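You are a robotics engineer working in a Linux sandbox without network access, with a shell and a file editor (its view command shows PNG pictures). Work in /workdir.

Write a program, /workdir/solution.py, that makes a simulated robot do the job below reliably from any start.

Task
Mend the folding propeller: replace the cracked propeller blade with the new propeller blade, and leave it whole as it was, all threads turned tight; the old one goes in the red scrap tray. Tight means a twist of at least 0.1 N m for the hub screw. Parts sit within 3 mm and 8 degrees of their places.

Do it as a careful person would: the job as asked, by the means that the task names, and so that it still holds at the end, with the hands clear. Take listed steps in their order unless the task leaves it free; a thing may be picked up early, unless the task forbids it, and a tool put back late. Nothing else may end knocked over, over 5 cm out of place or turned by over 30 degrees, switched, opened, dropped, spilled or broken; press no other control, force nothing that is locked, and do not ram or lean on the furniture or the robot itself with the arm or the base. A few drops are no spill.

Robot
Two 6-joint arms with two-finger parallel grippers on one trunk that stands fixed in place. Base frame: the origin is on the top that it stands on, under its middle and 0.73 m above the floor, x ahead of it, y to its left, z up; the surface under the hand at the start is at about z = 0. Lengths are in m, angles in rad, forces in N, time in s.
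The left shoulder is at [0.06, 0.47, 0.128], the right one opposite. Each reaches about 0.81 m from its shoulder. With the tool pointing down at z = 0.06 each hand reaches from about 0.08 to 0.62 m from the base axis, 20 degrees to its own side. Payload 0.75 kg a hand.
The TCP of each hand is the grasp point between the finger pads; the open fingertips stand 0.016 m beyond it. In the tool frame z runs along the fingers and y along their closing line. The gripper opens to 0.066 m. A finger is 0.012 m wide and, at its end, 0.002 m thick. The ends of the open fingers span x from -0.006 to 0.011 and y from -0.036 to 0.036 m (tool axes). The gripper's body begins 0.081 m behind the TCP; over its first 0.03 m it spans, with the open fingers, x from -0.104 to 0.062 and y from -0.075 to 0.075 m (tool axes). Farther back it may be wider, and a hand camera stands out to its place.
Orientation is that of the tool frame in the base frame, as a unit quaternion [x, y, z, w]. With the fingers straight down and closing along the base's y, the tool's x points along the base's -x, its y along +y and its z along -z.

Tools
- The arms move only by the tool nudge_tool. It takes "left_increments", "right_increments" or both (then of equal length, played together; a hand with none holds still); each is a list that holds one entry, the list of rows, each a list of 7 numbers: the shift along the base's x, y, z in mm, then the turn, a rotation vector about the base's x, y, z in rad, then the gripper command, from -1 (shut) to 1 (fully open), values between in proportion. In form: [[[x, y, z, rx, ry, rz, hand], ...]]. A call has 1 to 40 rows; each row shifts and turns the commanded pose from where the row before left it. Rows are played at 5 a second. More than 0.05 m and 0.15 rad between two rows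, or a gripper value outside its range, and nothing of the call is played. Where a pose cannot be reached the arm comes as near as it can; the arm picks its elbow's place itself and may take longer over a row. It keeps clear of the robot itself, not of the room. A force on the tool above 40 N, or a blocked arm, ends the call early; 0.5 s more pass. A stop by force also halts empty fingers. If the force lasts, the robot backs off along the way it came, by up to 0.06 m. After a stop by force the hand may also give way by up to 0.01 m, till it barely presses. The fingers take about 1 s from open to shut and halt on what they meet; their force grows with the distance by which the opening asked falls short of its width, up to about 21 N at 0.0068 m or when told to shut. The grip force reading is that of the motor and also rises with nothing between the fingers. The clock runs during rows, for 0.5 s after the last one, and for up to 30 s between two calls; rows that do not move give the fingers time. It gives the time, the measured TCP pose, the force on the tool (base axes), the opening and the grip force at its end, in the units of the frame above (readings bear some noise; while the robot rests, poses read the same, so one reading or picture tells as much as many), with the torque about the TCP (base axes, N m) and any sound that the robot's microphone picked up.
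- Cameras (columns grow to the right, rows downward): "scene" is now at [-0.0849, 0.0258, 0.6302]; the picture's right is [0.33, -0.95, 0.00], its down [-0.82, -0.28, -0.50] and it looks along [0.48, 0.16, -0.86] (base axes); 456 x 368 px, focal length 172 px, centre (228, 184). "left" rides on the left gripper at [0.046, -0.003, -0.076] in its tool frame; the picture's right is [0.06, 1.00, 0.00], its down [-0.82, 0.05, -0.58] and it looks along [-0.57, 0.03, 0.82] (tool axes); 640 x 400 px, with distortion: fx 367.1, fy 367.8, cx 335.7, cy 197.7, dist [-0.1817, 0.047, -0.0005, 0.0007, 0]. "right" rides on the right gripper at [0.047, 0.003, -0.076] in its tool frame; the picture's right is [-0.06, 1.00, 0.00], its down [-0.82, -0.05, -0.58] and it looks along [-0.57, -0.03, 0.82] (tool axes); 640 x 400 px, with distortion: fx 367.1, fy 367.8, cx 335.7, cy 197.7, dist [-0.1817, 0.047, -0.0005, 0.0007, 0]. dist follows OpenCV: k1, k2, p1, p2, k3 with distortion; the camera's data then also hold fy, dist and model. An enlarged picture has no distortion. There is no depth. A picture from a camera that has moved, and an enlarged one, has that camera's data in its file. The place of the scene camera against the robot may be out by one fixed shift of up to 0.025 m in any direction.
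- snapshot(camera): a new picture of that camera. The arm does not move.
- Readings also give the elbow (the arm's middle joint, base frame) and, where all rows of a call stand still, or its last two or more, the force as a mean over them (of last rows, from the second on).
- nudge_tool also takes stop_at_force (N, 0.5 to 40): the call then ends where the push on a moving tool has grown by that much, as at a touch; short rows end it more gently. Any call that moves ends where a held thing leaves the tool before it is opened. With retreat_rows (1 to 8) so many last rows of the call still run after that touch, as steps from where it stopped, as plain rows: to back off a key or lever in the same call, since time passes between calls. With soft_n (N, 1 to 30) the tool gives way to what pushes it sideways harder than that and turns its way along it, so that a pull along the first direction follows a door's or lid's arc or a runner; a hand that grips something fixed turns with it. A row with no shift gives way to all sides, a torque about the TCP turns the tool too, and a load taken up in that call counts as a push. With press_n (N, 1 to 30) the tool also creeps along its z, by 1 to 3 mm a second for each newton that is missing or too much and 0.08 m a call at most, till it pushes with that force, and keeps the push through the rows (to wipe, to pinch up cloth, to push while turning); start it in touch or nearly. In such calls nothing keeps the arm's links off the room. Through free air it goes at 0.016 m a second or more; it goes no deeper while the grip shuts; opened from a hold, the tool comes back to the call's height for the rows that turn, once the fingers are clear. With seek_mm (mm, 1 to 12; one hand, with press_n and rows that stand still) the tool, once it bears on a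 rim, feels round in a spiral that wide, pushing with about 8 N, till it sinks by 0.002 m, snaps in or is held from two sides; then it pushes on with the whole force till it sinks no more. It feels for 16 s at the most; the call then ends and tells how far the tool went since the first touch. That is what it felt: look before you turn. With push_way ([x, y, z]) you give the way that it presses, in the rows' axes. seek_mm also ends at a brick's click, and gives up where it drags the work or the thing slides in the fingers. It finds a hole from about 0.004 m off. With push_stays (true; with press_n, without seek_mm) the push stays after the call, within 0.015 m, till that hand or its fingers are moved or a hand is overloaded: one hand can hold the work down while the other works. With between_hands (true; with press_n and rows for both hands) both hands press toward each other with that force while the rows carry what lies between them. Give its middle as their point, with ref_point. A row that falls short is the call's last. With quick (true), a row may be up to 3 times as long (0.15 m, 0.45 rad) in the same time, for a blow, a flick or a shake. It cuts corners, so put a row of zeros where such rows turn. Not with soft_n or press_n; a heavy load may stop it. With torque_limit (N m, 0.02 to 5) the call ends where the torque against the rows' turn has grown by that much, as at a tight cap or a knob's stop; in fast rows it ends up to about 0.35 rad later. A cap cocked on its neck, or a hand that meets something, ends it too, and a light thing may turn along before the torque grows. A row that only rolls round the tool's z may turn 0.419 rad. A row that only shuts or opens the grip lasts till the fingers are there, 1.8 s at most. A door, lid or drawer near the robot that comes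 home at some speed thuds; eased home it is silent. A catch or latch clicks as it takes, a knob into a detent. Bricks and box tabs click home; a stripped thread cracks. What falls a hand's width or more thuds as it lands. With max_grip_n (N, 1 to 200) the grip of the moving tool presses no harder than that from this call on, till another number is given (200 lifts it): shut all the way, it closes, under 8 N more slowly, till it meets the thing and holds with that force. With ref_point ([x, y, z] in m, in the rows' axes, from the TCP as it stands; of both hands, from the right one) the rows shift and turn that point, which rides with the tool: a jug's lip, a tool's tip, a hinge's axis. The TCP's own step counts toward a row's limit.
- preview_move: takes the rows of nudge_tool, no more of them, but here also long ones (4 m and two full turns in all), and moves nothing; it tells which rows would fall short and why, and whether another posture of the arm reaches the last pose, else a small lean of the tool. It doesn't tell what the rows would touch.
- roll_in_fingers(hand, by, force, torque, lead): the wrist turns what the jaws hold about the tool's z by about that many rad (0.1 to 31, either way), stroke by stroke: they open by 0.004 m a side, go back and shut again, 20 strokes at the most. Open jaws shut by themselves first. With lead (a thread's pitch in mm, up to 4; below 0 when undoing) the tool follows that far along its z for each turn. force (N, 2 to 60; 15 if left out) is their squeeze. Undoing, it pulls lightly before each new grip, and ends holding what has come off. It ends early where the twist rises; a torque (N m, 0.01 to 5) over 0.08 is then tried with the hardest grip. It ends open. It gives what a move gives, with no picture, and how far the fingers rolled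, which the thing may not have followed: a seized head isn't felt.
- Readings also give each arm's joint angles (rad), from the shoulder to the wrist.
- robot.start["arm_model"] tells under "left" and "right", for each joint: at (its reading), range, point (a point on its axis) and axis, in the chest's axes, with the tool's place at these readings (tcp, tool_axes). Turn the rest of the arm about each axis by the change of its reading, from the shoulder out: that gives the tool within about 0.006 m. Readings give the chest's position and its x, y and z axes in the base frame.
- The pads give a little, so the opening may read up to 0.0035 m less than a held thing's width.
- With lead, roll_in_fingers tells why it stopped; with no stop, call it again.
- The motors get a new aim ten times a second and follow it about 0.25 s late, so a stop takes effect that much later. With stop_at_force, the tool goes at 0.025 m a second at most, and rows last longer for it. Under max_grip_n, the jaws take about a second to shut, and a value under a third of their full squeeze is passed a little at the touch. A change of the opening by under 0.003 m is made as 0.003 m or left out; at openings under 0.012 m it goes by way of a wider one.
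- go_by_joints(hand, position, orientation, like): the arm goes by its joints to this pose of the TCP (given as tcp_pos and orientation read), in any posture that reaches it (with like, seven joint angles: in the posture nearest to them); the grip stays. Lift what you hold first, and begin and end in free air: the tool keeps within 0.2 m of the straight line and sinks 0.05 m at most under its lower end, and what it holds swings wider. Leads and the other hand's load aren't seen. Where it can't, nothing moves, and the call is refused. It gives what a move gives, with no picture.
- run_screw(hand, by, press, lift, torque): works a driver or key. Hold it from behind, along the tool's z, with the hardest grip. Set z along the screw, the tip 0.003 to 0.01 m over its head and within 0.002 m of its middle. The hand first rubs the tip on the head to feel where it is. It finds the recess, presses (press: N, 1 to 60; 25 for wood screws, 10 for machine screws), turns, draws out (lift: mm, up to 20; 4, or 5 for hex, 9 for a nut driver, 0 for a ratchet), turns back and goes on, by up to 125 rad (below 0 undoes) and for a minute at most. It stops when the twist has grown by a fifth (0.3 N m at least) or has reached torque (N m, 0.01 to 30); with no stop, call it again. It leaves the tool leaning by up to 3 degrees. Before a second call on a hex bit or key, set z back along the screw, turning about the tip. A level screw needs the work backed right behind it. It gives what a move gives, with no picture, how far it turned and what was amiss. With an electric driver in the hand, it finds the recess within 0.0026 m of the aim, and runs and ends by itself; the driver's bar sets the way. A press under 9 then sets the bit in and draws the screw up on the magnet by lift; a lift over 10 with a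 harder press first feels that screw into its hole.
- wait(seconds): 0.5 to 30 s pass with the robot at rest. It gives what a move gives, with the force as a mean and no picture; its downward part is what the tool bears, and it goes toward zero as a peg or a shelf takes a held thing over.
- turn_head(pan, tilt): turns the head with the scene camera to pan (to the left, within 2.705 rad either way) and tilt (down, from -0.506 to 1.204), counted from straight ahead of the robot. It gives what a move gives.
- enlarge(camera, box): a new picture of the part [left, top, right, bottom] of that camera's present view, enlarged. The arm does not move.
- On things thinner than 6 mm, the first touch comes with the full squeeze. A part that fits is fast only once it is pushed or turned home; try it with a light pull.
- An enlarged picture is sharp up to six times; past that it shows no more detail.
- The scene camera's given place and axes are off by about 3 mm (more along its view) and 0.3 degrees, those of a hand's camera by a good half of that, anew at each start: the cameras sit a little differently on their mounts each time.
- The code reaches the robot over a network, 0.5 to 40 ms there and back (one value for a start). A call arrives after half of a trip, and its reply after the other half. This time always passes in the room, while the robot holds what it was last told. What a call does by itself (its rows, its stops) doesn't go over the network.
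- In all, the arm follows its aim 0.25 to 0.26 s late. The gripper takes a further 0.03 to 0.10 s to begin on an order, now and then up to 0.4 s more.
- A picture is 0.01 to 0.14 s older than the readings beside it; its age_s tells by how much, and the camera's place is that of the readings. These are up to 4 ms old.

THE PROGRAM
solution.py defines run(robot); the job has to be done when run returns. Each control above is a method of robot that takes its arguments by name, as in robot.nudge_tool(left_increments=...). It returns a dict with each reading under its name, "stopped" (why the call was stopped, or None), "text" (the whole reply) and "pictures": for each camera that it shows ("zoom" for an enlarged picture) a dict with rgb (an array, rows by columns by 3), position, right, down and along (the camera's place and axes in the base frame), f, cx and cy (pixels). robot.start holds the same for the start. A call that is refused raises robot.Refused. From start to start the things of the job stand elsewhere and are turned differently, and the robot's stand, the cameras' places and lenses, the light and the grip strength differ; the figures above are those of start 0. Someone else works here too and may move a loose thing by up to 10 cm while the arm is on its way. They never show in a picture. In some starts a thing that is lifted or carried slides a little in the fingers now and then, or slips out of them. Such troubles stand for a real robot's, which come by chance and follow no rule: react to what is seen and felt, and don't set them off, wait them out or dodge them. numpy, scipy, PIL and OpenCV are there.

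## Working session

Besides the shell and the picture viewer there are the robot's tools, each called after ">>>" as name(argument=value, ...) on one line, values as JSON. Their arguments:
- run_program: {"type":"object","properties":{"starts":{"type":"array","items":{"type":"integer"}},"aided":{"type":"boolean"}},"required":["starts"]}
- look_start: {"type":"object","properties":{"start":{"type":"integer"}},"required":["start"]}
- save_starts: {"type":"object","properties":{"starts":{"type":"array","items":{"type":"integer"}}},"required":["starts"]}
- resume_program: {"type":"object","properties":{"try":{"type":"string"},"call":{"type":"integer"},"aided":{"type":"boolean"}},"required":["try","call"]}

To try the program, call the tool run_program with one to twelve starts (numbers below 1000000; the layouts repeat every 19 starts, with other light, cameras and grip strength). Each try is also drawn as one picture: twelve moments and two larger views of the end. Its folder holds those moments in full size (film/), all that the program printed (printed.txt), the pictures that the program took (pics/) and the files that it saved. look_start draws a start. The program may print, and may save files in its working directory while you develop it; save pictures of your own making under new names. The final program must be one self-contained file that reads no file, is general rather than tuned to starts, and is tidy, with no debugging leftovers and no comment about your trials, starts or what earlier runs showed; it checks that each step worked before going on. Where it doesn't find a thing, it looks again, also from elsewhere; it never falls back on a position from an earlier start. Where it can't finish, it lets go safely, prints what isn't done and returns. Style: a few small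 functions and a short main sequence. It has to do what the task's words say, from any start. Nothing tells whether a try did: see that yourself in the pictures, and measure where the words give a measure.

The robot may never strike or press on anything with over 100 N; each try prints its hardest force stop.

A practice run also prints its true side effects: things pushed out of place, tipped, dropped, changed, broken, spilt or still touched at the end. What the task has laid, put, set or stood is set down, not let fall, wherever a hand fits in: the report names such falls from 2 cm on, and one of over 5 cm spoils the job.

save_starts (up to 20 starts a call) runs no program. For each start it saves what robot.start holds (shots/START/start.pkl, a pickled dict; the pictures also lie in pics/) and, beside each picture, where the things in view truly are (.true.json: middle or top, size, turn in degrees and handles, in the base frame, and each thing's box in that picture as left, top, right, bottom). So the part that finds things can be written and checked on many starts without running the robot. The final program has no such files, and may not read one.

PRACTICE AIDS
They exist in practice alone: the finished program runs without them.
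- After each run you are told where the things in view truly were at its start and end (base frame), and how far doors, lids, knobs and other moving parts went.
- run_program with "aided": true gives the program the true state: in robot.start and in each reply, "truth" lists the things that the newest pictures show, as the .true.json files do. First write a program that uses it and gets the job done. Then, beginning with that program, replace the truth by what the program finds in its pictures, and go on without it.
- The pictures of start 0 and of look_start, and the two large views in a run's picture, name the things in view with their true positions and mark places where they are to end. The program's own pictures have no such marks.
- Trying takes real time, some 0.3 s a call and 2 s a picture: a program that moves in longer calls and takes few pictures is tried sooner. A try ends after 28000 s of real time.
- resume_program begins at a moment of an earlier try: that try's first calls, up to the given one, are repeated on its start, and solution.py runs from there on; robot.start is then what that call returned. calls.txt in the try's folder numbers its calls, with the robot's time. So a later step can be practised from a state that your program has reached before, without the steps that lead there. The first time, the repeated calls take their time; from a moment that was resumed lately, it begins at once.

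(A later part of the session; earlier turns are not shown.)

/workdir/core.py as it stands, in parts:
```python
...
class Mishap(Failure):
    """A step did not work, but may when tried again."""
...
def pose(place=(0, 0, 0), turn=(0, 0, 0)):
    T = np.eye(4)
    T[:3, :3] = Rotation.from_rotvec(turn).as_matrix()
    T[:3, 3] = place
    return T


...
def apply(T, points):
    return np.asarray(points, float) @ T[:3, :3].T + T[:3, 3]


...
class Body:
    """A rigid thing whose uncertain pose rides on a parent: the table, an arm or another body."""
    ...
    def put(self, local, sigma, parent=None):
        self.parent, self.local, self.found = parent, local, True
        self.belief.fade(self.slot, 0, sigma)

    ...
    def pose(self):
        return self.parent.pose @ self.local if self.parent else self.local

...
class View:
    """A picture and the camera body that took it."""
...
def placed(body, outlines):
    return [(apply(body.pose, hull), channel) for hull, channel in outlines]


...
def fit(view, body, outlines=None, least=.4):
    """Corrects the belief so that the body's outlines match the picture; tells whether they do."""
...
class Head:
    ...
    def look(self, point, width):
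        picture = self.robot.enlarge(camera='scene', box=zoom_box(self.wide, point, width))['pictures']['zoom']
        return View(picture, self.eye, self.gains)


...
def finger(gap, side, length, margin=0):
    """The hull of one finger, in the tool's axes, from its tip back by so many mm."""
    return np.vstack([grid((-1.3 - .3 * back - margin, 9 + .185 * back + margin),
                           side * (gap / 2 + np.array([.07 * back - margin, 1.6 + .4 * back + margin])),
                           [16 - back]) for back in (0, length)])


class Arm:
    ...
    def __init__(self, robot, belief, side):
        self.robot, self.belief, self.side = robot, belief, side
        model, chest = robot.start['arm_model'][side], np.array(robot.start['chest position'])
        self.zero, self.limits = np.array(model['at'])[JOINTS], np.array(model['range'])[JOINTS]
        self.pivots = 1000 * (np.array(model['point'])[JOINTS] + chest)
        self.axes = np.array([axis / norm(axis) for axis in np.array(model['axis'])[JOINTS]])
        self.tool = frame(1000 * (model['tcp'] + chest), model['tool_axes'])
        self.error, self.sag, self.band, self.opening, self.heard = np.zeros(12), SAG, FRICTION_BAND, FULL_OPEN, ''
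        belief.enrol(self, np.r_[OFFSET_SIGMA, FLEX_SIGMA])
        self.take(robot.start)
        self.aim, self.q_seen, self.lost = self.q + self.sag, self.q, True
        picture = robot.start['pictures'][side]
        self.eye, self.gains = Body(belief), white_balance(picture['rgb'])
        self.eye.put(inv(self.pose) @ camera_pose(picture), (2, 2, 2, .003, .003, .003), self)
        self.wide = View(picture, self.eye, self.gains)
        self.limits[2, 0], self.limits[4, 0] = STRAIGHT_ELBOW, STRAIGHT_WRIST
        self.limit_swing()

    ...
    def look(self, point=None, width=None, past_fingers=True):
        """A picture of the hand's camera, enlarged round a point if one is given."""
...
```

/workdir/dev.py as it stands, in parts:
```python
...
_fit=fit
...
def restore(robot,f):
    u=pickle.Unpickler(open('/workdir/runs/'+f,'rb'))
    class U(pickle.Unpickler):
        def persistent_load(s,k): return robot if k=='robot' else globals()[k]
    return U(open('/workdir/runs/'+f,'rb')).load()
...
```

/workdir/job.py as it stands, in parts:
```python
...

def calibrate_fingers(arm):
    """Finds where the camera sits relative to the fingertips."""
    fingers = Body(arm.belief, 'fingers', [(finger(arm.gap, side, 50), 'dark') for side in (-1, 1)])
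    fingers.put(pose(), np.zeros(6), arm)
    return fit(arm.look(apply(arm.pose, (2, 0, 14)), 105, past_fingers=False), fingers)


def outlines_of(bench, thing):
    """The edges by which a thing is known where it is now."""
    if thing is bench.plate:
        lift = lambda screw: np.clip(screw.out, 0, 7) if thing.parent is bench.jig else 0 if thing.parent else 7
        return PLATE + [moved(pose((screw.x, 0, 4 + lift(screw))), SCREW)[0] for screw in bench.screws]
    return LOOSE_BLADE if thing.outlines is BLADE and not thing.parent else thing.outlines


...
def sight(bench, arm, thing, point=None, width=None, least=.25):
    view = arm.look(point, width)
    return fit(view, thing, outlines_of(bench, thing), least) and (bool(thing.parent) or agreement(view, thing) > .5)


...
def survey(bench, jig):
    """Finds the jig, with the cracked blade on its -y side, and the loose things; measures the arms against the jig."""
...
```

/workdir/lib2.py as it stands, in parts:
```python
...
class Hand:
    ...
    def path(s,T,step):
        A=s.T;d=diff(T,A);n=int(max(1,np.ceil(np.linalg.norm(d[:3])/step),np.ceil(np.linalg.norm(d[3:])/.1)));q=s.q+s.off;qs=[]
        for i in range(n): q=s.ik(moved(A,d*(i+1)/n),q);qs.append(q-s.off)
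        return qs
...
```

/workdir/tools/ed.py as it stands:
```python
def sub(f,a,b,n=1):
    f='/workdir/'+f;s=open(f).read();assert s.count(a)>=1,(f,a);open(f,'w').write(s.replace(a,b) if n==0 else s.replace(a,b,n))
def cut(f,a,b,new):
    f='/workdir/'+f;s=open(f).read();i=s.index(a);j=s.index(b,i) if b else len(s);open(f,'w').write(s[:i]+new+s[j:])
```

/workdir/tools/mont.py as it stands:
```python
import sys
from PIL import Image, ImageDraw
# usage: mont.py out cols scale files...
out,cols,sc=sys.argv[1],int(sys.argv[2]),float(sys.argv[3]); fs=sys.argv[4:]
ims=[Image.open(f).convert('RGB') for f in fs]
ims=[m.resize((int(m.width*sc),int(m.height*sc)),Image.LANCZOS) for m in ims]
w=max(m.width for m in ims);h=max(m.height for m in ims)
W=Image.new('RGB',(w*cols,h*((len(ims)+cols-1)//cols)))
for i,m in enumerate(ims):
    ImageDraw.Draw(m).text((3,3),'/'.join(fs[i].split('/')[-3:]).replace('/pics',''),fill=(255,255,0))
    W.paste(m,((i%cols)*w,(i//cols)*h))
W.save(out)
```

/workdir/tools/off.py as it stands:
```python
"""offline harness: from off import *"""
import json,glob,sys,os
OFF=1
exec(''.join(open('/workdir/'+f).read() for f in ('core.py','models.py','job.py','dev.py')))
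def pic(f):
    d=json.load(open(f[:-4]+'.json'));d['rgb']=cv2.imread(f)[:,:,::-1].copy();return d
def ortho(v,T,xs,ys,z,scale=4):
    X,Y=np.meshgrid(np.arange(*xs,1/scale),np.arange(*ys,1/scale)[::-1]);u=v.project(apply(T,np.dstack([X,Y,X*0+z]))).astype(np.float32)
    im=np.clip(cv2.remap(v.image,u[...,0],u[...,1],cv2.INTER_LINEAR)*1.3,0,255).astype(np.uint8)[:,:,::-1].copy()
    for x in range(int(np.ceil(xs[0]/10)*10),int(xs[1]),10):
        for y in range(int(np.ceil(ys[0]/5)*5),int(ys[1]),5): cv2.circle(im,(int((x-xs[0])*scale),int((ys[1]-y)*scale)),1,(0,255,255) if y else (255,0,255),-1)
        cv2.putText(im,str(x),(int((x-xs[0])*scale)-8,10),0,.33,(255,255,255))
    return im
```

```bash
cd /workdir && grep -E "^  (s |!!|fit)" runs/094_start52/log.txt | sed -n '/^  s /,$p' | tr -s ' ' | cut -c1-135 | head -75
```

```text
 s -18 -1 out 0.04 h -0.0 sh 0.21 P2 [ 1.3 -0. 9.6] [ 4.1 -2.7 10.6] T z0 -77 e2 y0.0 w0.16 L0.71 F20
 !! right t95.5 stopped in row 3 (right hand): the force on the tool passed its limit at 42 N (the readings are from after the 
 s -18 -1 out 0.17 h 0.1 sh 0.79 P5 [ 4.2 -2. 14. ] [ 4. -2.6 14.3] T z0 -23 e-2 y0.0 w0.12 L0.70 F0
 s -18 -1 out 0.25 h 0.1 sh 0.43 P0 [ 3.9 -2.6 8.1] [ 3.8 -2.4 7.9] T z0 1 e1 y0.0 w0.19 L0.71 F10
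 s -18 -1 out 0.32 h 0.3 sh 0.40 P0 [ 4.2 -2. 8.8] [ 3.7 -2.7 8.4] T z0 25 e2 y0.0 w0.17 L0.75 F13
 s -18 -1 out 0.46 h 0.4 sh 0.80 P0 [ 4. -2.4 8.4] [ 4.1 -2.4 8.1] T z0 78 e-1 y0.1 w0.16 L0.71 F12
 s -18 -1 out 0.57 h 0.4 sh 0.62 P0 [ 3.7 -2.2 8.2] [ 3.8 -2.5 8.3] T z0 115 e1 y0.1 w0.16 L0.77 F8
 s -18 -1 out 0.64 h 0.6 sh 0.43 P0 [ 4. -2.3 8.6] [ 4.1 -2.4 8.3] T z0 142 e1 y0.0 w0.14 L0.70 F10
 s -18 -1 out 0.72 h 0.7 sh 0.44 P0 [ 4.1 -2.4 8.3] [ 4.1 -2.4 8.2] T z0 171 e-0 y0.0 w0.15 L0.73 F12
 s -18 -1 out 0.81 h 0.9 sh 0.53 P0 [ 4.4 -2. 9.1] [ 4.3 -2.8 8.4] T z0 -156 e0 y-0.1 w0.18 L0.77 F13
 s -18 -1 out 0.92 h 1.0 sh 0.62 P0 [ 4.4 -2.7 8.4] [ 4. -2.5 8.5] T z0 -115 e-2 y0.0 w0.16 L0.74 F12
 s -18 -1 out 0.96 h 1.0 sh 0.26 P0 [ 4. -2.5 8.2] [ 4.3 -2.3 8.2] T z1 -101 e1 y0.0 w0.16 L0.72 F13
 s -18 -1 out 0.96 h 0.9 sh -0.05 P5 [ 4.3 -3. 13.6] [ 4.2 -2.5 14. ] T z1 -102 e-2 y-0.1 w0.13 L0.75 F15
 s -18 -1 out 0.96 h 0.9 sh 0.00 P8 [ 4.3 -2.4 17.4] [ 4.2 -2.5 16.9] T z1 -103 e-1 y-0.1 w0.13 L0.73 F22
 s -18 -1 out 0.95 h 0.9 sh -0.02 P11 [ 4. -2.8 19.4] [ 4.4 -2.5 19.9] T z1 -104 e-1 y-0.1 w0.13 L0.71 F26
 s -18 -1 out 0.95 h 0.9 sh 0.01 P11 [ 4.6 -2.7 19.9] [ 4.4 -2.5 20. ] T z1 -103 e-1 y-0.1 w0.11 L0.76 F24
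 s -18 -1 out 0.95 h 0.9 sh 0.01 P11 [ 4.3 -2.6 19.8] [ 4.4 -2.4 19.7] T z1 -103 e-1 y0.0 w0.12 L0.73 F23
 !! right t173.8 stopped in row 3 (right hand): the force on the tool passed its limit at 44 N (the readings are from after the 
 s -18 -1 out 1.10 h 1.2 sh 0.81 P11 [ 4. -2.9 19.2] [ 4.3 -2.5 20.4] T z1 -52 e-1 y-0.2 w0.16 L0.68 F4
 s -18 -1 out 1.21 h 1.3 sh 0.63 P0 [ 4.8 -3.2 8. ] [ 4.5 -2.8 8.3] T z1 -13 e-1 y-0.1 w0.14 L0.73 F12
 s -18 -1 out 1.31 h 1.2 sh 0.59 P0 [ 4.2 -3.1 7.8] [ 4.1 -2.6 8.4] T z1 24 e-0 y-0.3 w0.17 L0.77 F13
 s -18 -1 out 1.38 h 1.3 sh 0.40 P0 [ 3.8 -2.3 8.4] [ 4.3 -2.4 8.3] T z1 49 e-0 y-0.2 w0.14 L0.69 F12
 s -18 -1 out 1.45 h 1.3 sh 0.43 P0 [ 4.2 -2.5 8.7] [ 4.4 -2.4 8. ] T z1 75 e1 y-0.2 w0.13 L0.74 F12
 s -18 -1 out 1.53 h 1.6 sh 0.44 P0 [ 4.7 -2.6 8.9] [ 4.2 -2.5 8.5] T z1 103 e0 y-0.2 w0.20 L0.77 F13
 s -18 -1 out 1.64 h 1.5 sh 0.61 P0 [ 4.6 -2.4 8.5] [ 4.3 -2.5 8.3] T z1 142 e-0 y-0.2 w0.13 L0.72 F10
 s -18 -1 out 1.72 h 1.6 sh 0.45 P0 [ 4.5 -2.8 8.6] [ 4.3 -2.5 8.6] T z1 170 e-0 y-0.3 w0.16 L0.74 F12
 s -18 -1 out 1.81 h 1.6 sh 0.55 P0 [ 4.1 -2.5 8.3] [ 4.2 -2.5 8.3] T z1 -156 e1 y-0.3 w0.17 L0.75 F9
 s -18 -1 out 1.88 h 1.9 sh 0.39 P0 [ 4.1 -2.5 8.6] [ 4.2 -2.6 8.8] T z1 -130 e-1 y-0.2 w0.16 L0.74 F10
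 s -18 -1 out 1.95 h 1.8 sh 0.41 P0 [ 4.3 -2.5 8.2] [ 4.4 -2.5 8.5] T z2 -104 e-1 y-0.3 w0.14 L0.74 F11
 s -18 -1 out 1.99 h 1.9 sh 0.21 P0 [ 4. -2.9 7.9] [ 4.3 -2.4 8.5] T z2 -91 e-1 y-0.3 w0.19 L0.74 F11
 s -18 -1 out 2.00 h 1.9 sh 0.07 P5 [ 4. -3. 13.3] [ 4.4 -2.5 13.9] T z2 -87 e-0 y-0.3 w0.19 L0.72 F18
 s -18 -1 out 2.08 h 1.8 sh 0.44 P0 [ 4.1 -3.1 7.9] [ 4.2 -2.5 8.4] T z2 -59 e-0 y-0.4 w0.15 L0.75 F10
 s -18 -1 out 2.14 h 1.9 sh 0.33 P0 [ 4. -2.7 7.9] [ 4.2 -2.5 8.5] T z2 -37 e-2 y-0.3 w0.15 L0.71 F9
 s -18 -1 out 2.18 h 1.9 sh 0.25 P0 [ 4.1 -2.6 7.9] [ 4.4 -2.4 8. ] T z2 -21 e-2 y-0.3 w0.16 L0.73 F13
 s -18 -1 out 2.21 h 2.2 sh 0.16 P0 [ 4.1 -2. 8.9] [ 4.4 -2.5 8.3] T z2 -11 e-2 y-0.3 w0.13 L0.73 F14
 s -18 -1 out 2.28 h 2.2 sh 0.43 P0 [ 4. -2.3 8.7] [ 4.3 -2.6 8.5] T z2 15 e-0 y-0.2 w0.19 L0.75 F13
 s -18 -1 out 2.38 h 2.2 sh 0.53 P0 [ 4.2 -2.5 8.5] [ 4.3 -2.5 8.5] T z2 50 e-2 y-0.3 w0.17 L0.72 F9
 s -18 -1 out 2.46 h 2.2 sh 0.46 P0 [ 4.1 -2.8 8. ] [ 4.4 -2.4 8.2] T z2 76 e1 y-0.2 w0.15 L0.73 F14
 s -18 -1 out 2.51 h 2.2 sh 0.31 P0 [ 4.1 -2.7 8.3] [ 4.2 -2.5 8.5] T z2 96 e0 y-0.3 w0.20 L0.76 F10
 s -18 -1 out 2.58 h 2.4 sh 0.37 P0 [ 4.2 -2.5 7.5] [ 4.4 -2.3 8.3] T z2 120 e-1 y-0.3 w0.18 L0.75 F14
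 s -18 -1 out 2.63 h 2.4 sh 0.31 P0 [ 4. -2.6 8.1] [ 4.4 -2.5 8.3] T z2 141 e-2 y-0.3 w0.14 L0.72 F10
 s -18 -1 out 2.65 h 2.4 sh 0.14 P0 [ 4. -2.1 8.3] [ 4.5 -2.4 8.5] T z2 149 e-1 y-0.3 w0.15 L0.72 F11
 s -18 -1 out 2.72 h 2.4 sh 0.38 P0 [ 4.4 -2.3 8.8] [ 4.5 -2.4 8.4] T z2 171 e0 y-0.4 w0.14 L0.72 F13
 s -18 -1 out 2.75 h 2.5 sh 0.20 P0 [ 4.4 -2.6 8.5] [ 4.4 -2.4 8.3] T z2 -176 e-0 y-0.3 w0.18 L0.75 F11
 s -18 -1 out 2.83 h 2.5 sh 0.41 P0 [ 4. -2.7 7.5] [ 4.3 -2.4 8.3] T z2 -149 e-1 y-0.4 w0.16 L0.76 F12
 s -18 -1 out 2.89 h 2.5 sh 0.35 P0 [ 4.4 -2.4 8.6] [ 4.4 -2.4 8.3] T z2 -127 e-1 y-0.4 w0.17 L0.71 F12
 s -18 -1 out 2.93 h 2.7 sh 0.25 P0 [ 4.3 -2.7 8. ] [ 4.4 -2.4 8.4] T z3 -112 e-0 y-0.5 w0.13 L0.73 F12
 s -18 -1 out 2.99 h 2.8 sh 0.33 P0 [ 4.3 -2.8 7.7] [ 4.5 -2.4 8.2] T z3 -92 e1 y-0.4 w0.17 L0.73 F12
 s -18 -1 out 3.05 h 2.7 sh 0.34 P0 [ 4.3 -2.6 7.9] [ 4.8 -2.7 8.3] T z3 -69 e-1 y-0.5 w0.18 L0.78 F12
 s -18 -1 out 3.14 h 2.8 sh 0.52 P0 [ 4.9 -2.6 8.6] [ 4.5 -2.4 8.1] T z3 -37 e-0 y-0.5 w0.18 L0.73 F14
 s -18 -1 out 3.22 h 3.0 sh 0.45 P0 [ 4.6 -2.6 8.3] [ 4.5 -2.4 8. ] T z3 -9 e-0 y-0.5 w0.14 L0.72 F12
 s -18 -1 out 3.32 h 3.0 sh 0.58 P0 [ 4.4 -2.7 7.7] [ 4.4 -2.4 7.7] T z3 30 e-2 y-0.5 w0.18 L0.76 F12
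 s -18 -1 out 3.38 h 3.1 sh 0.36 P0 [ 4.2 -2.1 8.5] [ 4.4 -2.5 8. ] T z3 51 e-1 y-0.5 w0.14 L0.70 F11
 s -18 -1 out 3.47 h 3.3 sh 0.47 P0 [ 4.3 -2. 8. ] [ 4.6 -2.4 7.8] T z3 80 e-0 y-0.4 w0.14 L0.71 F13
 s -18 -1 out 3.56 h 3.3 sh 0.52 P0 [ 4.4 -2.8 7.8] [ 4.4 -2.5 7.8] T z3 112 e1 y-0.5 w0.17 L0.74 F11
 s -18 -1 out 3.64 h 3.1 sh 0.49 P0 [ 4.1 -3. 7.2] [ 4.4 -2.5 7.5] T z3 145 e-2 y-0.5 w0.17 L0.72 F12
 s -18 -1 out 3.72 h 3.6 sh 0.43 P0 [ 4.4 -1.8 8.3] [ 4.6 -2.5 7.5] T z3 170 e0 y-0.4 w0.13 L0.74 F12
 s -18 -1 out 3.80 h 3.6 sh 0.48 P0 [ 4.7 -2.9 7.6] [ 4.4 -2.5 7.4] T z3 -162 e2 y-0.4 w0.17 L0.76 F9
 s -18 -1 out 3.89 h 3.6 sh 0.49 P0 [ 4.2 -3.4 6.5] [ 4.5 -2.5 7.2] T z3 -129 e0 y-0.4 w0.18 L0.71 F11
 s -18 -1 out 3.97 h 3.6 sh 0.47 P0 [ 4.9 -2.5 7.5] [ 4.4 -2.5 7.3] T z4 -99 e-0 y-0.5 w0.13 L0.76 F12
 s -18 -1 out 4.06 h 3.7 sh 0.55 P0 [ 4.2 -3. 7. ] [ 4.4 -2.4 7.2] T z4 -65 e0 y-0.5 w0.17 L0.79 F12
 s -18 -1 out 4.14 h 3.6 sh 0.45 P0 [ 4.4 -2.7 6.9] [ 4.4 -2.5 7.1] T z4 -36 e-0 y-0.5 w0.18 L0.72 F10
 s -18 -1 out 4.22 h 3.9 sh 0.44 P0 [ 4.1 -2.3 7.3] [ 4.4 -2.5 6.9] T z4 -7 e-1 y-0.4 w0.17 L0.73 F11
 s -18 -1 out 4.33 h 4.0 sh 0.62 P0 [ 4.7 -2.8 6.8] [ 4.7 -2.7 7. ] T z4 30 e1 y-0.5 w0.15 L0.79 F13
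 s -18 -1 out 4.39 h 4.0 sh 0.34 P0 [ 4.7 -2.8 6.7] [ 4.4 -2.5 6.9] T z4 52 e0 y-0.5 w0.16 L0.73 F11
 s -18 -1 out 4.48 h 4.0 sh 0.52 P0 [ 4.2 -3. 6.6] [ 4.4 -2.5 6.8] T z4 85 e-0 y-0.5 w0.17 L0.72 F10
 s -18 -1 out 4.59 h 4.2 sh 0.60 P0 [ 4.3 -2.5 6.5] [ 4.8 -2.7 6.7] T z4 123 e-0 y-0.4 w0.14 L0.75 F10
 s -18 -1 out 4.73 h 4.2 sh 0.83 P0 [ 4.4 -3.1 5.9] [ 4.3 -2.4 6.5] T z4 175 e0 y-0.5 w0.18 L0.73 F11
 s -18 -1 out 4.83 h 4.5 sh 0.56 P0 [ 3.9 -3.2 5.5] [ 4.3 -2.5 6.6] T z4 -150 e1 y-0.4 w0.15 L0.78 F12
 s -18 -1 out 4.89 h 4.5 sh 0.34 P0 [ 3.9 -2.9 5.9] [ 4.4 -2.4 6.3] T z4 -126 e-2 y-0.4 w0.19 L0.69 F7
 s -18 -1 out 4.99 h 4.5 sh 0.55 P0 [ 4.6 -2.9 5.9] [ 4.2 -2.4 6.2] T z5 -92 e-1 y-0.4 w0.19 L0.69 F10
 s -18 -1 out 5.08 h 4.8 sh 0.55 P0 [ 4.1 -2.7 6.1] [ 4.4 -2.5 6.1] T z5 -58 e-0 y-0.4 w0.13 L0.73 F9
 s -18 -1 out 5.15 h 4.8 sh 0.37 P0 [ 4.6 -2.8 6.4] [ 4.3 -2.5 6.1] T z5 -34 e-1 y-0.4 w0.19 L0.73 F10
 s -18 -1 out 5.24 h 4.8 sh 0.52 P0 [ 4.2 -2.9 5.4] [ 4.3 -2.6 6. ] T z5 -3 e0 y-0.5 w0.18 L0.70 F10
 s -18 -1 out 5.39 h 4.9 sh 0.85 P0 [ 4.5 -2.4 6.1] [ 4.3 -2.5 5.8] T z5 52 e-1 y-0.4 w0.16 L0.71 F11
```

```bash
cd /workdir && for s in 52 55 41 40 43 47 49 50 51 53 54 56; do echo $s $(grep -E "fit[12] fingers" runs/094_start$s/log.txt | tr -s ' ' | cut -d' ' -f4-14 | sed 's/at.*//'); done; head -30 runs/094_start52/log.txt | tr -s ' ' | cut -c1-140; python3 tools/mont.py /tmp/m.png 2 1 runs/094_start52/v002_fingers.png runs/094_start55/v002_fingers.png runs/094_start41/v002_fingers.png runs/094_start40/v002_fingers.png
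```

```text
52 True 143 147 rel [ 1. 0.2 -2.6 -0. 0. 0. True 92 149 rel [-0.9 0.2 -3.9 -0. -0. 0. ]
55 True 147 151 rel [ 0.3 -1.2 0.7 0. -0. -0. True 132 146 rel [ 0.5 1.3 2.9 -0. -0. -0.1]
41 True 139 147 rel [-1.6 0.5 -2.5 -0. -0. -0. ] True 139 149 rel [ 0.8 -0.4 1. 0. 0. 0.
40 True 144 151 rel [ 0.3 -1.2 -1.5 0. 0. 0. True 145 150 rel [-0.2 -0.4 0.1 -0. -0. -0. ]
43 True 145 151 rel [-0.5 -0.6 1.5 0. -0. 0. ] True 141 153 rel [ 0.9 -1.2 0.7 0. 0. 0.
47 True 143 153 rel [-1.3 -2.2 1.2 0. -0. -0. ] True 132 148 rel [ 0.8 1.3 3.2 -0. 0. -0.
49 True 133 144 rel [ 1.3 2.4 1.1 -0. 0. 0.1] True 141 156 rel [ 1.2 -1.9 4.1 0. 0. 0.
50 True 140 151 rel [-1.4 0.3 -0.1 -0. -0. 0. ] True 137 150 rel [-1. 0.3 3.4 -0. -0. -0. ]
51 True 135 148 rel [ 1.4 0.5 -0.9 -0. 0. 0. True 139 154 rel [-1.1 -1.6 0.3 0. -0. -0.1]
53 True 146 149 rel [ 0.4 -0.3 0.2 0. 0. -0. True 139 153 rel [-0.4 -2.2 -0.6 0. 0. -0. ]
54 True 136 148 rel [ 1.3 0.7 -1.7 -0. 0. 0.1] True 141 152 rel [-1.4 -0.7 -0.2 0. -0. 0. ]
56 True 147 149 rel [-0.5 -0.3 -3. 0. -0. 0. ] True 143 150 rel [-1.5 -0.8 1.1 0. -0. 0. ]
===== survey 2.5
 TRUTH ('cracked', [(355, -196, 67, -90, 0)]) ('blade', [(355, -4, 67, 90, 0), (179, 52, 5, 30, 0), (355, -196, 67, -90, 0)]) ('hub plate', 
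 fit1 fingers True 143 147 rel [ 1. 0.2 -2.6 -0. 0. 0. ] at [ 335. 110.3 251.5 -0.4 -179.5 -1. ]
 fit2 fingers True 92 149 rel [-0.9 0.2 -3.9 -0. -0. 0. ] at [ 329.4 -256.5 290.2 0.4 -179.3 0.9]
locate propeller jig 0.98 [ 356. -100. 0. 0. 0. 0.5]
 fit4 propeller jig True 224 275 rel [ 4.5 -2.6 18. -0.1 0.2 0.5] at [ 360.7 -101.9 -0. 0. 0. 0. ]
locate scrap tray 1.00 [476. 116. 0. -0. -0. -91.8]
 fit6 scrap tray True 79 140 rel [-2.5 -1.7 1.4 0. -1. -1.4] at [477.3 117.4 0. 0. 0. -90.1]
locate new blade 0.99 [116. 12. 0. 0. 0. 28.6]
 fit8 new blade True 80 94 rel [ 1.1 0.2 0.2 0. -0.8 -1.1] at [115.9 11.2 -0. 0. -0. 29.9]
cracks [0.98 0.04]
 fit9 propeller jig True 128 206 rel [14.9 -8.2 5.1 0.8 -0.5 -2. ] at [ 362.1 -100.1 -0. -0. 0. -0.1]
 fit10 propeller jig True 101 194 rel [-5.5 -2. -0.4 1. -0.2 -0.8] at [ 363.3 -106.4 -0. -0. 0. -0. ]
 fit11 propeller jig True 167 290 rel [18.2 -6.4 6.9 -0. 1.1 1.2] at [ 360.9 -107.1 -0. 0. 0. -0.1]
 fit12 propeller jig True 201 286 rel [-3.2 6.8 1.2 -0.1 -0.1 -0.2] at [ 360.5 -102.6 -0. 0. 0. -0.3]
 fit13 propeller jig True 126 253 rel [ 4.3 -0.8 -1.1 0.3 0.5 0.4] at [ 361.2 -101.8 -0. 0. 0. -0.3]
===== remove_cap 37.0
 TRUTH ('cracked', [(355, -196, 67, -90, 0)]) ('blade', [(355, -4, 67, 90, 0), (179, 52, 5, 30, 0), (355, -196, 67, -90, 0)]) ('hub plate', 
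carry spinner cap right [ 0. 0. 33. 0. 0. 0.] to [ 420. -390. 0. 0. 0. -0.3]
 fit14 spinner cap True 74 87 rel [-1.8 3.3 0.1 -0.4 -0.1 0. ] at [ 360.5 -100.7 75. -0. -0. -0.4]
 fit15 spinner cap True 70 85 rel [ 0.4 0. -0.6 0. 0.1 0. ] at [ 360.7 -100.7 75. -0. -0. -0.4]
 fit16 spinner cap True 152 180 rel [-0.2 1.1 0.2 -0.1 0. 0.1] at [ 360.6 -100.6 75. -0. -0. -0.4]
at r t51 [-0.5 0.4 3.3 -0. -0.1 0. ] F [0.4 0.7 2.2] gap 40.2 
shut r t52 [ 0.9 -2.2 4.2 -0.3 0. -0.5] F [-1.3 -2. 3.7] gap 27.5 
 !! right t55.0 pop
up r t55 [ 0.1 0.1 0.3 0.1 -0.1 -0. ] F [-1.4 -3.3 -2. ] gap 27.5 pop
 fit17 spinner cap True 65 133 rel [ 1.5 0.8 1.3 1.7 -0.1 -0.1] at [ 421.8 -389.7 28.1 -0.1 1.9 -0.5]
in hand spinner cap [-1.7 -1.3 4.6 -0.2 -1.7 -0.6] gap 27.5 [(413, -387, 48, -90, 1)]
set r t64 [-1.3 -0.8 -1.8 -0.3 0.3 0. ] F [-1.3 -0.2 -1.7] gap 27.5 
===== remove_plate 70.0
```

View /tmp/m.png

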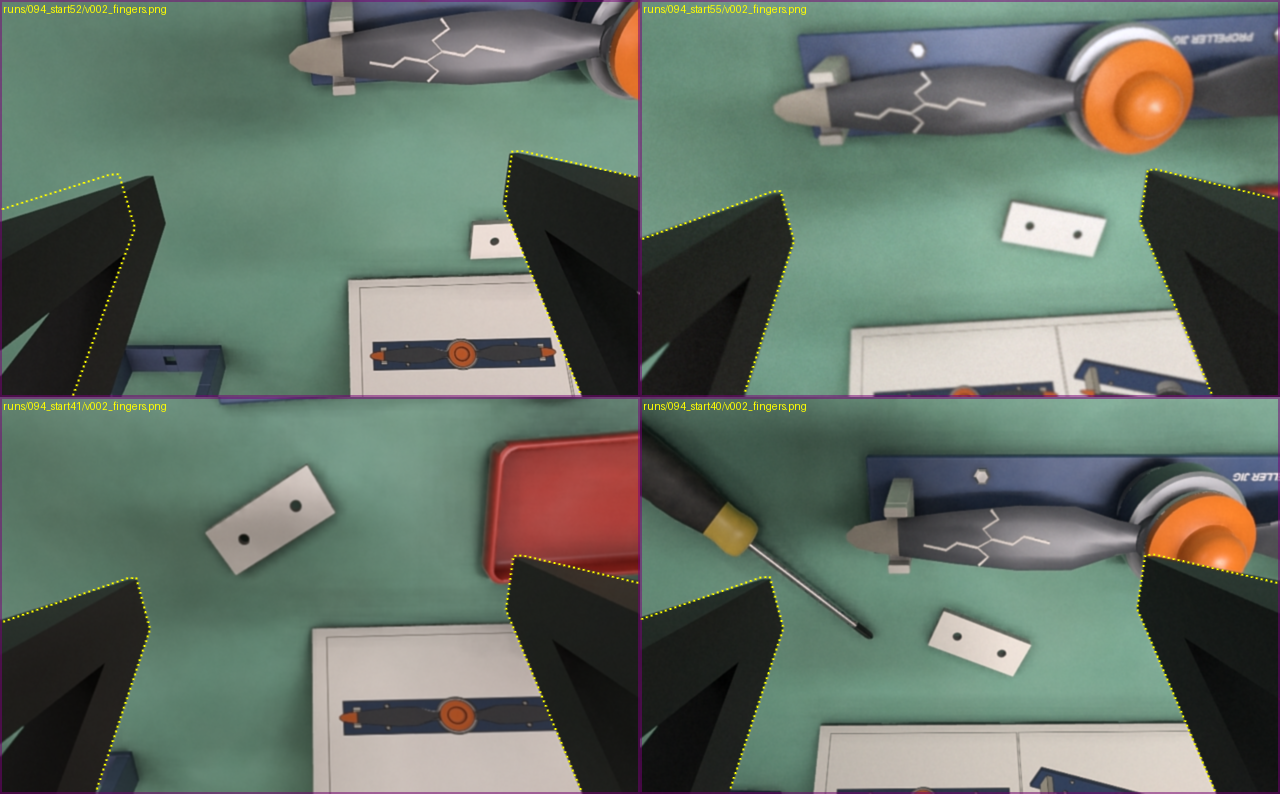

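```bash
cd /workdir && ls runs/094_start52/pics | head -8; cat > tools/tf.py <<'E'
from off import *
import off
LOUD[0]=0;P=builtins.print
def old(arm,view,fingers): return off._fit(view,fingers)
def new(arm,view,fingers):
    for outline in fingers.outlines: off._fit(view,fingers,[outline],.5)
    return off._fit(view,fingers,least=.75)
res={}
for s in (52,55,41,40,43,47,49,50,51,53,54,56):
    z=sorted(glob.glob('/workdir/runs/094_start%d/pics/*zoom*.png'%s))[:2]
    for i in (0,1):
        p=pic(z[i]);out=[]
        ref=None
        for name,f in (('new',new),('old',old)):
            rng=np.random.default_rng(s);errs=[]
            for k in range(8):
                b=restore(None,'094_start%d/survey.pkl'%s);arm=b.arms[i];E0=arm.eye.local.copy()
                if k: arm.eye.local=ref@pose(rng.normal(size=3)*[2,2,3.5])
                fingers=Body(arm.belief,'f',[(finger(arm.gap,side,50),'dark') for side in(-1,1)]);fingers.put(pose(),np.zeros(6),arm)
                ok=f(arm,View(p,arm.eye,arm.gains),fingers)
                if ref is None: ref=arm.eye.local.copy();first=(inv(E0)@ref)[:3,3]
                errs.append((norm((arm.eye.local-ref)[:3,3]),ok))
            out.append('%s max %.1f bad %d notok %d'%(name,max(e for e,_ in errs),sum(e>1 for e,_ in errs),sum(not o for _,o in errs)))
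        P(s,i,first.round(1),out)
E
cd tools && time python3 tf.py
```

```text
000_left.json
000_left.png
000_right.json
000_right.png
000_scene.json
000_scene.png
018_scene.json
018_scene.png
52 0 [-0.9 -0.3  2.7] ['new max 0.2 bad 0 notok 0', 'old max 10.9 bad 2 notok 0']
52 1 [-1.8  2.  -5.7] ['new max 0.2 bad 0 notok 0', 'old max 10.4 bad 3 notok 0']
55 0 [-0.4  1.2 -0.7] ['new max 0.2 bad 0 notok 0', 'old max 6.9 bad 1 notok 0']
55 1 [-0.6 -1.2 -3. ] ['new max 0.1 bad 0 notok 0', 'old max 10.0 bad 1 notok 0']
41 0 [ 1.6 -0.6  2.6] ['new max 0.1 bad 0 notok 0', 'old max 0.2 bad 0 notok 0']
41 1 [-0.8  0.4 -1. ] ['new max 0.1 bad 0 notok 0', 'old max 4.5 bad 2 notok 0']
40 0 [-0.2  1.2  1.6] ['new max 0.1 bad 0 notok 0', 'old max 0.3 bad 0 notok 0']
40 1 [ 0.1  0.4 -0.1] ['new max 0.1 bad 0 notok 0', 'old max 0.2 bad 0 notok 0']
43 0 [ 0.4  0.7 -1.6] ['new max 0.1 bad 0 notok 0', 'old max 0.3 bad 0 notok 0']
43 1 [-0.9  1.2 -0.7] ['new max 0.1 bad 0 notok 0', 'old max 4.1 bad 1 notok 0']
47 0 [ 1.2  2.2 -1.3] ['new max 0.2 bad 0 notok 0', 'old max 9.7 bad 2 notok 0']
47 1 [-0.7 -1.2 -3.2] ['new max 0.1 bad 0 notok 0', 'old max 9.7 bad 2 notok 0']
49 0 [-1.3 -2.2 -1.1] ['new max 0.2 bad 0 notok 0', 'old max 0.3 bad 0 notok 0']
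49 1 [-1.2  2.  -4.2] ['new max 0.1 bad 0 notok 0', 'old max 0.3 bad 0 notok 0']
50 0 [ 1.4 -0.3  0.1] ['new max 0.2 bad 0 notok 0', 'old max 9.5 bad 1 notok 1']
50 1 [ 0.9 -0.1 -3.5] ['new max 0.3 bad 0 notok 0', 'old max 9.1 bad 1 notok 0']
51 0 [-1.5 -0.5  0.8] ['new max 0.2 bad 0 notok 0', 'old max 0.2 bad 0 notok 0']
51 1 [ 1.1  1.5 -0.2] ['new max 0.1 bad 0 notok 0', 'old max 0.3 bad 0 notok 0']
53 0 [-0.4  0.2 -0.2] ['new max 0.1 bad 0 notok 0', 'old max 9.3 bad 2 notok 0']
53 1 [0.5 2.2 0.6] ['new max 0.1 bad 0 notok 0', 'old max 4.5 bad 1 notok 0']
54 0 [-1.3 -0.8  1.8] ['new max 0.3 bad 0 notok 0', 'old max 8.6 bad 3 notok 0']
54 1 [1.4 0.7 0.1] ['new max 0.5 bad 0 notok 0', 'old max 9.8 bad 4 notok 0']
56 0 [0.4 0.2 3. ] ['new max 0.2 bad 0 notok 0', 'old max 6.8 bad 1 notok 0']
56 1 [ 1.4  0.8 -1.2] ['new max 0.2 bad 0 notok 0', 'old max 9.4 bad 2 notok 0']
real	0m43.012s
user	0m40.951s
sys	0m0.931s
```

```bash
cd /workdir && python3 - <<'E'
import sys;sys.path.insert(0,'tools')
from ed import *
cut('job.py','def calibrate_fingers','def outlines_of','''def calibrate_fingers(arm):
    """Finds where the camera sits relative to the fingertips, by each finger and then by both."""
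    fingers = Body(arm.belief, 'fingers', [(finger(arm.gap, side, 50), 'dark') for side in (-1, 1)])
    fingers.put(pose(), np.zeros(6), arm)
    arm.eye.put(arm.eye.local, (2, 2, 3, .003, .003, .003), arm)
    view = arm.look(apply(arm.pose, (2, 0, 14)), 105, past_fingers=False)
    for outline in fingers.outlines:
        fit(view, fingers, [outline], .5)
    if not fit(view, fingers, least=.7):
        raise Mishap(f'the {arm.side} fingers do not show clearly')


''')
sub('core.py',"(2, 2, 2, .003, .003, .003), self)","np.zeros(6), self)")
sub('job.py','''    view = arm.look(point, width)
    return fit(''','''    """Measures a thing by a hand's camera; tells whether it is there, as far as the camera can see."""
    view = arm.look(point, width)
    if not width and sum(len(view.outline(hull)[1]) for hull, _ in placed(thing, thing.outlines)) < 30:
        return True
    return fit(''')
E
sed -n '/===== fit_cap/,$p' runs/094_start55/log.txt | tr -s ' ' | cut -c1-150 | head -48; echo;  sed -n '/===== fit_cap/,$p' runs/094_start41/log.txt | tr -s ' ' | grep -v '^ fit.*True' | cut -c1-150 | head -30
```

```text
===== fit_cap 1487.4
 TRUTH ('cracked', [(421, 124, 9, -89, 0)]) ('blade', [(305, -4, 67, 90, 0), (304, -196, 67, -91, 0), (421, 124, 9, -89, 0)]) ('hub plate', [(305, -10
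 fit79 spinner cap True 48 48 rel [-1.2 -1.4 -2.5 -0.1 0.1 -0.1] at [ 418.2 -351.5 0.1 -0. -0. -0. ]
 agree spinner cap [1. 1. 1.]
 fit80 spinner cap True 80 81 rel [ 0.2 0.9 -0.6 -0.1 0.5 -0.6] at [ 418. -351.5 0.1 -0. -0. 0.7]
 agree spinner cap [1. 1. 1.]
 fit81 spinner cap True 163 176 rel [-0.8 0.1 0. -0. 0. -0.1] at [ 418. -352.4 0.1 -0. -0. 0.8]
 agree spinner cap [1. 1. 1.]
at r t1502 [ 1. 0.8 -0.4 -0. 0. -0.2] F [ 8.9 2.1 -1. ] gap 39.9 
shut r t1503 [ 0.5 0.6 -0.1 -0. 0. -0.2] F [ 2.3 0.9 -0.6] gap 25.8 
up r t1506 [-0.2 -0.4 0.3 -0.1 0. 0. ] F [-4.6 -2.3 -3.3] gap 25.8 
 fit82 spinner cap True 105 123 rel [-0. 0.3 -0.1 0.6 0. -0.1] at [304.3 -96.1 106.8 0.1 0.3 -0.2]
in hand spinner cap [-0. 0. -0.4 -0.1 -0.6 -0.3] gap 27.6 [(307, -100, 125, -91, 0)]
 fit83 spinner cap True 127 147 rel [-0. 0. -0.1 -0. -0. 0.1] at [304. -96.5 106.6 -0. 0.4 -0.3]
 fit84 propeller jig False 11 121 rel [ 0. 0. 0. -0. 0. -0.] at [302.4 -96.5 -0.2 -0. -0.1 0.1]
 fit85 spinner cap True 95 134 rel [-0. -0. -0. -0.1 0. 0. ] at [302.3 -97.8 89.4 -0.1 0.1 0. ]
 fit86 propeller jig False 7 115 rel [ 0. 0. 0. -0. -0. -0.] at [302.4 -96.5 -0.2 -0. -0.1 0.1]
in [ 0.1 -0. 6.5 0.7 -0.1 0.3] [-1.6, -3.2, 0.2] [(305, -100, 99, -90, 2)]
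 fit87 spinner cap True 92 121 rel [-0. -0.3 -0.7 1.4 0. -0.2] at [301.3 -97. 89.6 0.2 1.5 0.4]
in hand spinner cap [-0. 0. -0.8 -0.1 -1.9 -0.4] gap 27.6 [(305, -100, 107, -90, 2)]
 fit88 spinner cap True 108 136 rel [-0. -0.1 0. 0.3 0.1 -0.1] at [301.5 -96.7 89.5 0.3 1.7 0.5]
 fit89 propeller jig False 8 98 rel [ 0. 0. 0. 0. 0. -0.] at [302.4 -96.5 -0.2 -0. -0.1 0.1]
 fit90 spinner cap True 103 137 rel [-0. -0.1 0. -0. 0. 0. ] at [301.1 -96.9 90.5 -0.1 -0.2 0.4]
 fit91 propeller jig True 34 85 rel [-1.6 0.1 0.4 -0. -0.2 -0.1] at [302.4 -96.5 -0.2 -0. -0.1 0.1]
in [-0.4 0.5 7.4 0.4 0.1 0.1] [1.7, 4.4, 2.9] [(305, -101, 100, -91, 0)]
 fit92 spinner cap True 98 121 rel [ 0. -0.2 0.2 0.8 0.1 -0.1] at [302.5 -97.6 90. 0.5 0.8 0.5]
in hand spinner cap [-0.5 0.1 -0.4 -0.1 -2.9 -0.6] gap 27.6 [(306, -102, 108, -91, 0)]
 fit93 spinner cap True 113 135 rel [-0. 0. -0. -0.1 -0.1 0.1] at [302.5 -97.6 90. 0.4 0.8 0.4]
 fit94 propeller jig True 32 121 rel [ 1.1 -0.1 -0.5 0. 0.2 0. ] at [302.5 -96.5 -0.2 -0. -0.1 0.1]
 fit95 spinner cap True 118 135 rel [-0. 0. -0. 0. -0. 0.] at [302.4 -97.7 90.1 -0. 0.1 -0.1]
 fit96 propeller jig True 31 118 rel [ 0. -0.4 -0.3 0.1 0. -0. ] at [302.4 -96.5 -0.2 -0. -0.1 0.1]
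in [ 1. 0. 5.8 0.4 0.2 -0. ] [-2.6, -5.3, -0.1] [(305, -100, 99, -91, 1)]
 fit97 spinner cap True 105 123 rel [ 0. -0. 0.3 0. 0.1 -0.1] at [304.3 -94.3 90.2 0.8 0. 0.4]
in hand spinner cap [-0.7 0.1 -0.3 -0.1 -3. -0.7] gap 27.6 [(306, -98, 108, -91, 1)]
 fit98 spinner cap True 103 133 rel [-0. 0. -0.1 -0.1 0.1 -0.1] at [303.9 -94.8 89.7 0.7 0. 0.6]
 fit99 propeller jig True 24 107 rel [-0.2 0.3 0. -0. -0. -0. ] at [302.4 -96.5 -0.2 -0. -0.1 0.1]
 fit100 spinner cap True 121 135 rel [-0. -0. -0. -0. 0. -0.] at [302.4 -96.4 91. 0. 0. 0.2]
 fit101 propeller jig True 30 114 rel [ 0.2 -0.4 -0.3 0.1 0. -0. ] at [302.4 -96.5 -0.2 -0. -0.1 0.1]
in [ 0.6 -0.2 5.4 -0. -0. 0.2] [-2.0, -4.0, -2.9] [(304, -100, 99, -91, 1)]
seated [ 0.2 1.1 2.8 1.1 -0.7 -0.1] [-2.2, -3.4, 19.8] [(304, -99, 97, -92, 6)]
 fit102 spinner cap True 92 136 rel [-0.2 1.4 0.4 -3.6 0.3 0.1] at [303.1 -97.2 88.3 1. -4.2 0. ]
in hand spinner cap [ 0.2 0.3 -0.8 -0.2 0.8 -0.9] gap 27.6 [(303, -101, 107, -92, 6)]
 fit103 spinner cap True 77 129 rel [-0. 0. -0.1 -0.1 0. -0. ] at [303.1 -97.2 88.4 1. -4.3 0.1]
 fit104 propeller jig True 28 117 rel [-0.2 0.5 0.1 -0.1 -0. 0. ] at [302.4 -96.5 -0.2 -0. -0.1 0.1]
 fit105 spinner cap True 101 133 rel [-0. -0. -0. -0.1 0. 0. ] at [302.6 -97. 90.8 -0. -0.3 0. ]
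 fit106 propeller jig True 24 113 rel [ 0.4 -0.1 -0.1 0. 0.1 0. ] at [302.4 -96.5 -0.2 -0. -0.1 0.1]
in [-0.7 -0.3 3.8 0.2 0. -0. ] [-3.5, -6.2, -4.1] [(304, -100, 97, -93, 5)]
seated [ 0.1 0.4 2.7 1.3 -0.7 -0.1] [-7.0, -10.4, 16.3] [(304, -100, 97, -93, 6)]

===== fit_cap 1435.7
 TRUTH ('cracked', [(349, 31, 9, 90, 0)]) ('blade', [(254, 45, 67, 91, 0), (254, -146, 67, -91, 0), (349, 31, 9, 90, 0)]) ('hub plate', [(255, -50, 80
 agree spinner cap [1. 1. 1.]
 fit91 spinner cap False 0 80 rel [0. 0. 0. 0. 0. 0.] at [ 399.1 -299.4 0. -0. -0. -0.6]
Trying again: the spinner cap is not where it was
 TRUTH ('cracked', [(349, 31, 9, 90, 0)]) ('blade', [(254, 45, 67, 91, 0), (254, -146, 67, -91, 0), (349, 31, 9, 90, 0)]) ('hub plate', [(255, -50, 80
locate spinner cap 1.00 [ 343.1 -295.4 0. 0. 0. -0.6]
 agree spinner cap [1. 1. 1.]
 agree spinner cap [1. 0.99 1. ]
 agree spinner cap [1. 1. 1.]
at r t1460 [ 0.7 -0.8 0.1 -0. 0. -0.2] F [-0.5 -0.7 -1.4] gap 39.7 
shut r t1461 [ 0.4 -0.4 0.1 -0.1 -0. -0.2] F [ 0.2 -0.7 -0.4] gap 26.3 
up r t1465 [ 1.7 1. 1.3 0.3 -0.5 -0.2] F [ 0.8 1.1 -0.7] gap 26.3 
in hand spinner cap [ 0.4 0.1 0.8 -0. 0.2 -0.3] gap 27.5 [(256, -51, 122, -86, 0)]
 fit99 propeller jig False 6 117 rel [ 0. 0. 0. -0. 0. -0.] at [259. -51.5 -0. -0. -0.1 -0.5]
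in [ 1.8 0.2 7.2 0. -0.4 -0.1] [-4.8, -9.1, -2.0] [(258, -50, 100, -84, 15)]
in hand spinner cap [ 2.5 0.2 -3. -0. -0.8 -0.3] gap 27.5 [(258, -49, 107, -84, 15)]
in [ 0.8 0.3 10. 0.7 -0.7 -0.1] [-1.4, -1.8, 4.1] [(260, -49, 100, -83, 16)]
in hand spinner cap [ 5.3 0.3 -2.2 -0. 0.4 -0.2] gap 27.4 [(259, -50, 105, -83, 16)]
in [ 1.8 1.1 8.8 0.9 0.1 -0.4] [0.4, -2.5, 1.7] [(262, -48, 100, -82, 15)]
in hand spinner cap [ 5.8 0.2 -2.7 -0. 1.2 -0.2] gap 27.4 [(262, -48, 107, -82, 15)]
in [ 1.6 1.2 10.2 0.7 -0.2 -0.1] [-3.7, -8.4, 0.4] [(262, -49, 100, -82, 15)]
in hand spinner cap [ 5.9 0.1 -2.5 -0. 1.4 -0.4] gap 27.4 [(262, -48, 105, -82, 15)]
in [ 1.3 1.1 10.9 1. -0.3 0.2] [1.6, 2.4, 4.8] [(262, -50, 100, -82, 15)]
in hand spinner cap [ 6. 0. -2.9 -0. 1.4 -0.5] gap 27.2 [(262, -50, 105, -82, 15)]
in [ 1.4 1.8 11. 1.2 0. -0.2] [-1.4, -4.7, 3.9] [(262, -48, 100, -82, 16)]
in hand spinner cap [ 6. 0. -2.8 -0.1 1.4 -0.5] gap 27.2 [(262, -48, 106, -82, 16)]
in [ 1.9 0.7 10.6 0.4 -0.4 0.3] [0.5, 0.9, 5.8] [(262, -49, 100, -82, 16)]
in hand spinner cap [ 6.2 0. -2.9 -0.1 1.6 -0.7] gap 27.2 [(262, -49, 104, -82, 16)]
in [ 0.5 1.5 10.4 1. 0.1 -0.3] [-5.6, -10.2, 0.6] [(262, -49, 100, -82, 16)]
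```

```bash
cd /workdir && for s in 40 47 49 50 51 53 54 56; do echo "-- $s";  sed -n '/===== fit_cap/,$p' runs/094_start$s/log.txt | tr -s ' ' | grep -E '^(in |seated| !!|left)' | cut -c1-130 | tail -n 6; done
```

```text
-- 40
in hand spinner cap [ 0.7 -0.1 1.7 0.1 -0.6 -0.1] gap 27.4 [(359, -52, 120, -90, 0)]
in [-0.5 1. 3.5 -0.2 0.4 -0.2] [-8.5, -10.1, -5.3] [(355, -50, 96, -89, 0)]
 !! right t1371.4 snap
seated [ 0.5 1.4 -2.7 0.5 -0.1 -0.2] [-9.1, -12.8, 4.8] [(355, -50, 94, -89, 0)]
left [-0.2 0.4 0.1 -0. -0. 0. ] [9.7, 13.8, 3.8] [(355, -50, 94, -89, 0)]
-- 47
in [ 0.9 -0.2 9.5 0.8 -0.3 -0.1] [-1.4, -4.9, 0.3] [(258, -50, 102, -89, 1)]
in hand spinner cap [ -3. 0.1 -2.1 0. -20.2 -0.2] gap 27.6 [(258, -52, 108, -89, 2)]
in [0.1 0.7 4.2 0. 0.1 0.2] [-2.2, -7.4, -2.2] [(255, -50, 96, -89, 1)]
 !! right t1549.1 snap
seated [-0.6 0.5 1.9 0.7 -0.8 0.8] [-7.0, -15.9, 15.2] [(255, -50, 94, -88, 0)]
left [-0.1 -0. 0.1 0. 0. -0.1] [-0.3, -0.9, -2.7] [(255, -50, 94, -88, 0)]
-- 49
in hand spinner cap [ 2.2 -0.5 5.2 0.6 -1.5 0.1] gap 26.4 [(354, -51, 118, -85, 1)]
in [ 0.7 -0.4 2.3 0.2 -0.7 -0.5] [4.1, 6.1, -0.8] [(355, -51, 96, -85, 1)]
 !! right t1303.8 snap
seated [ 1.1 1.3 0.2 1.3 -1.6 -0.5] [-4.0, -5.0, 9.9] [(355, -50, 94, -85, 0)]
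left [ 0. -0.1 0.1 0. -0. -0. ] [7.5, 10.1, 2.4] [(355, -50, 94, -85, 0)]
-- 50
in hand spinner cap [-0.9 -0.1 0.4 0. -0.6 0.1] gap 27.5 [(305, -51, 124, -88, 1)]
in [-0.7 0.5 3.4 -0. -0. 0.2] [-5.0, -9.2, -3.0] [(305, -50, 95, -88, 0)]
 !! right t1301.2 snap
seated [ 1.3 1.3 -1.7 0.6 -0.6 -0.1] [-5.1, -10.9, 8.2] [(305, -50, 94, -88, 0)]
left [-0.2 0.2 0.2 0. -0. -0. ] [0.7, 2.4, -2.5] [(305, -50, 94, -88, 0)]
-- 51
in [ 1.4 3.2 9.3 0.8 -1.5 0. ] [0.4, 0.7, 5.9] [(358, -97, 102, -89, 3)]
in hand spinner cap [-1.8 0.1 -0.3 0.1 -1.1 -0.4] gap 27.3 [(358, -96, 106, -89, 3)]
in [-2. 0.1 2.9 -0.3 0.2 0.1] [2.6, 4.3, 0.9] [(355, -100, 96, -89, 1)]
 !! right t1248.7 snap
seated [-1.3 -0.1 1. 0.4 -0.6 -0.3] [-2.2, -1.9, 18.2] [(355, -100, 94, -89, 0)]
left [-0.2 0.1 -0. 0. 0. 0. ] [-0.6, -0.7, -0.7] [(355, -100, 94, -89, 0)]
-- 53
in hand spinner cap [-1.6 -0.1 -0.5 -0.2 -0.5 0.2] gap 27.3 [(307, -99, 123, -90, 0)]
in [-0.6 0.4 2. 0.3 -0.1 0.2] [-0.8, 0.6, -2.4] [(305, -100, 96, -90, 1)]
 !! right t1323.8 snap
seated [ 0.6 0.7 0.5 1.3 -0.9 0.2] [-8.2, -12.2, 14.0] [(305, -100, 94, -91, 0)]
left [-0. -0.1 0.1 0. -0. 0. ] [1.4, 3.9, -0.2] [(305, -100, 94, -91, 0)]
-- 54
in hand spinner cap [ 0.1 -0.1 -0.8 -0.1 0.4 0. ] gap 27.6 [(357, -50, 121, -90, 0)]
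in [-1.4 -0.7 2.7 -0.1 0.6 0.1] [-4.3, -5.2, -3.2] [(355, -50, 96, -90, 1)]
 !! right t1259.0 snap
seated [-1.1 0.2 0.2 0.7 0. 0.1] [2.5, 3.1, 15.6] [(355, -50, 94, -90, 0)]
left [-0.7 -0.1 0.1 -0. -0. -0.1] [-2.9, -1.9, -3.3] [(355, -50, 94, -90, 0)]
-- 56
in hand spinner cap [-1.9 0.1 0.6 0.1 -0.5 -0.1] gap 27.4 [(306, -101, 122, -89, 0)]
in [-0.4 0.1 3.3 0.2 0.1 0. ] [-5.5, -6.5, -4.8] [(305, -100, 97, -89, 0)]
 !! right t1262.3 snap
seated [ 0.7 0.9 -0.4 1.3 -0.8 -0.4] [-7.3, -10.9, 11.0] [(305, -100, 94, -89, 0)]
left [-0. 0.1 0. -0. -0. -0. ] [5.4, 7.3, 1.9] [(305, -100, 94, -89, 0)]
```

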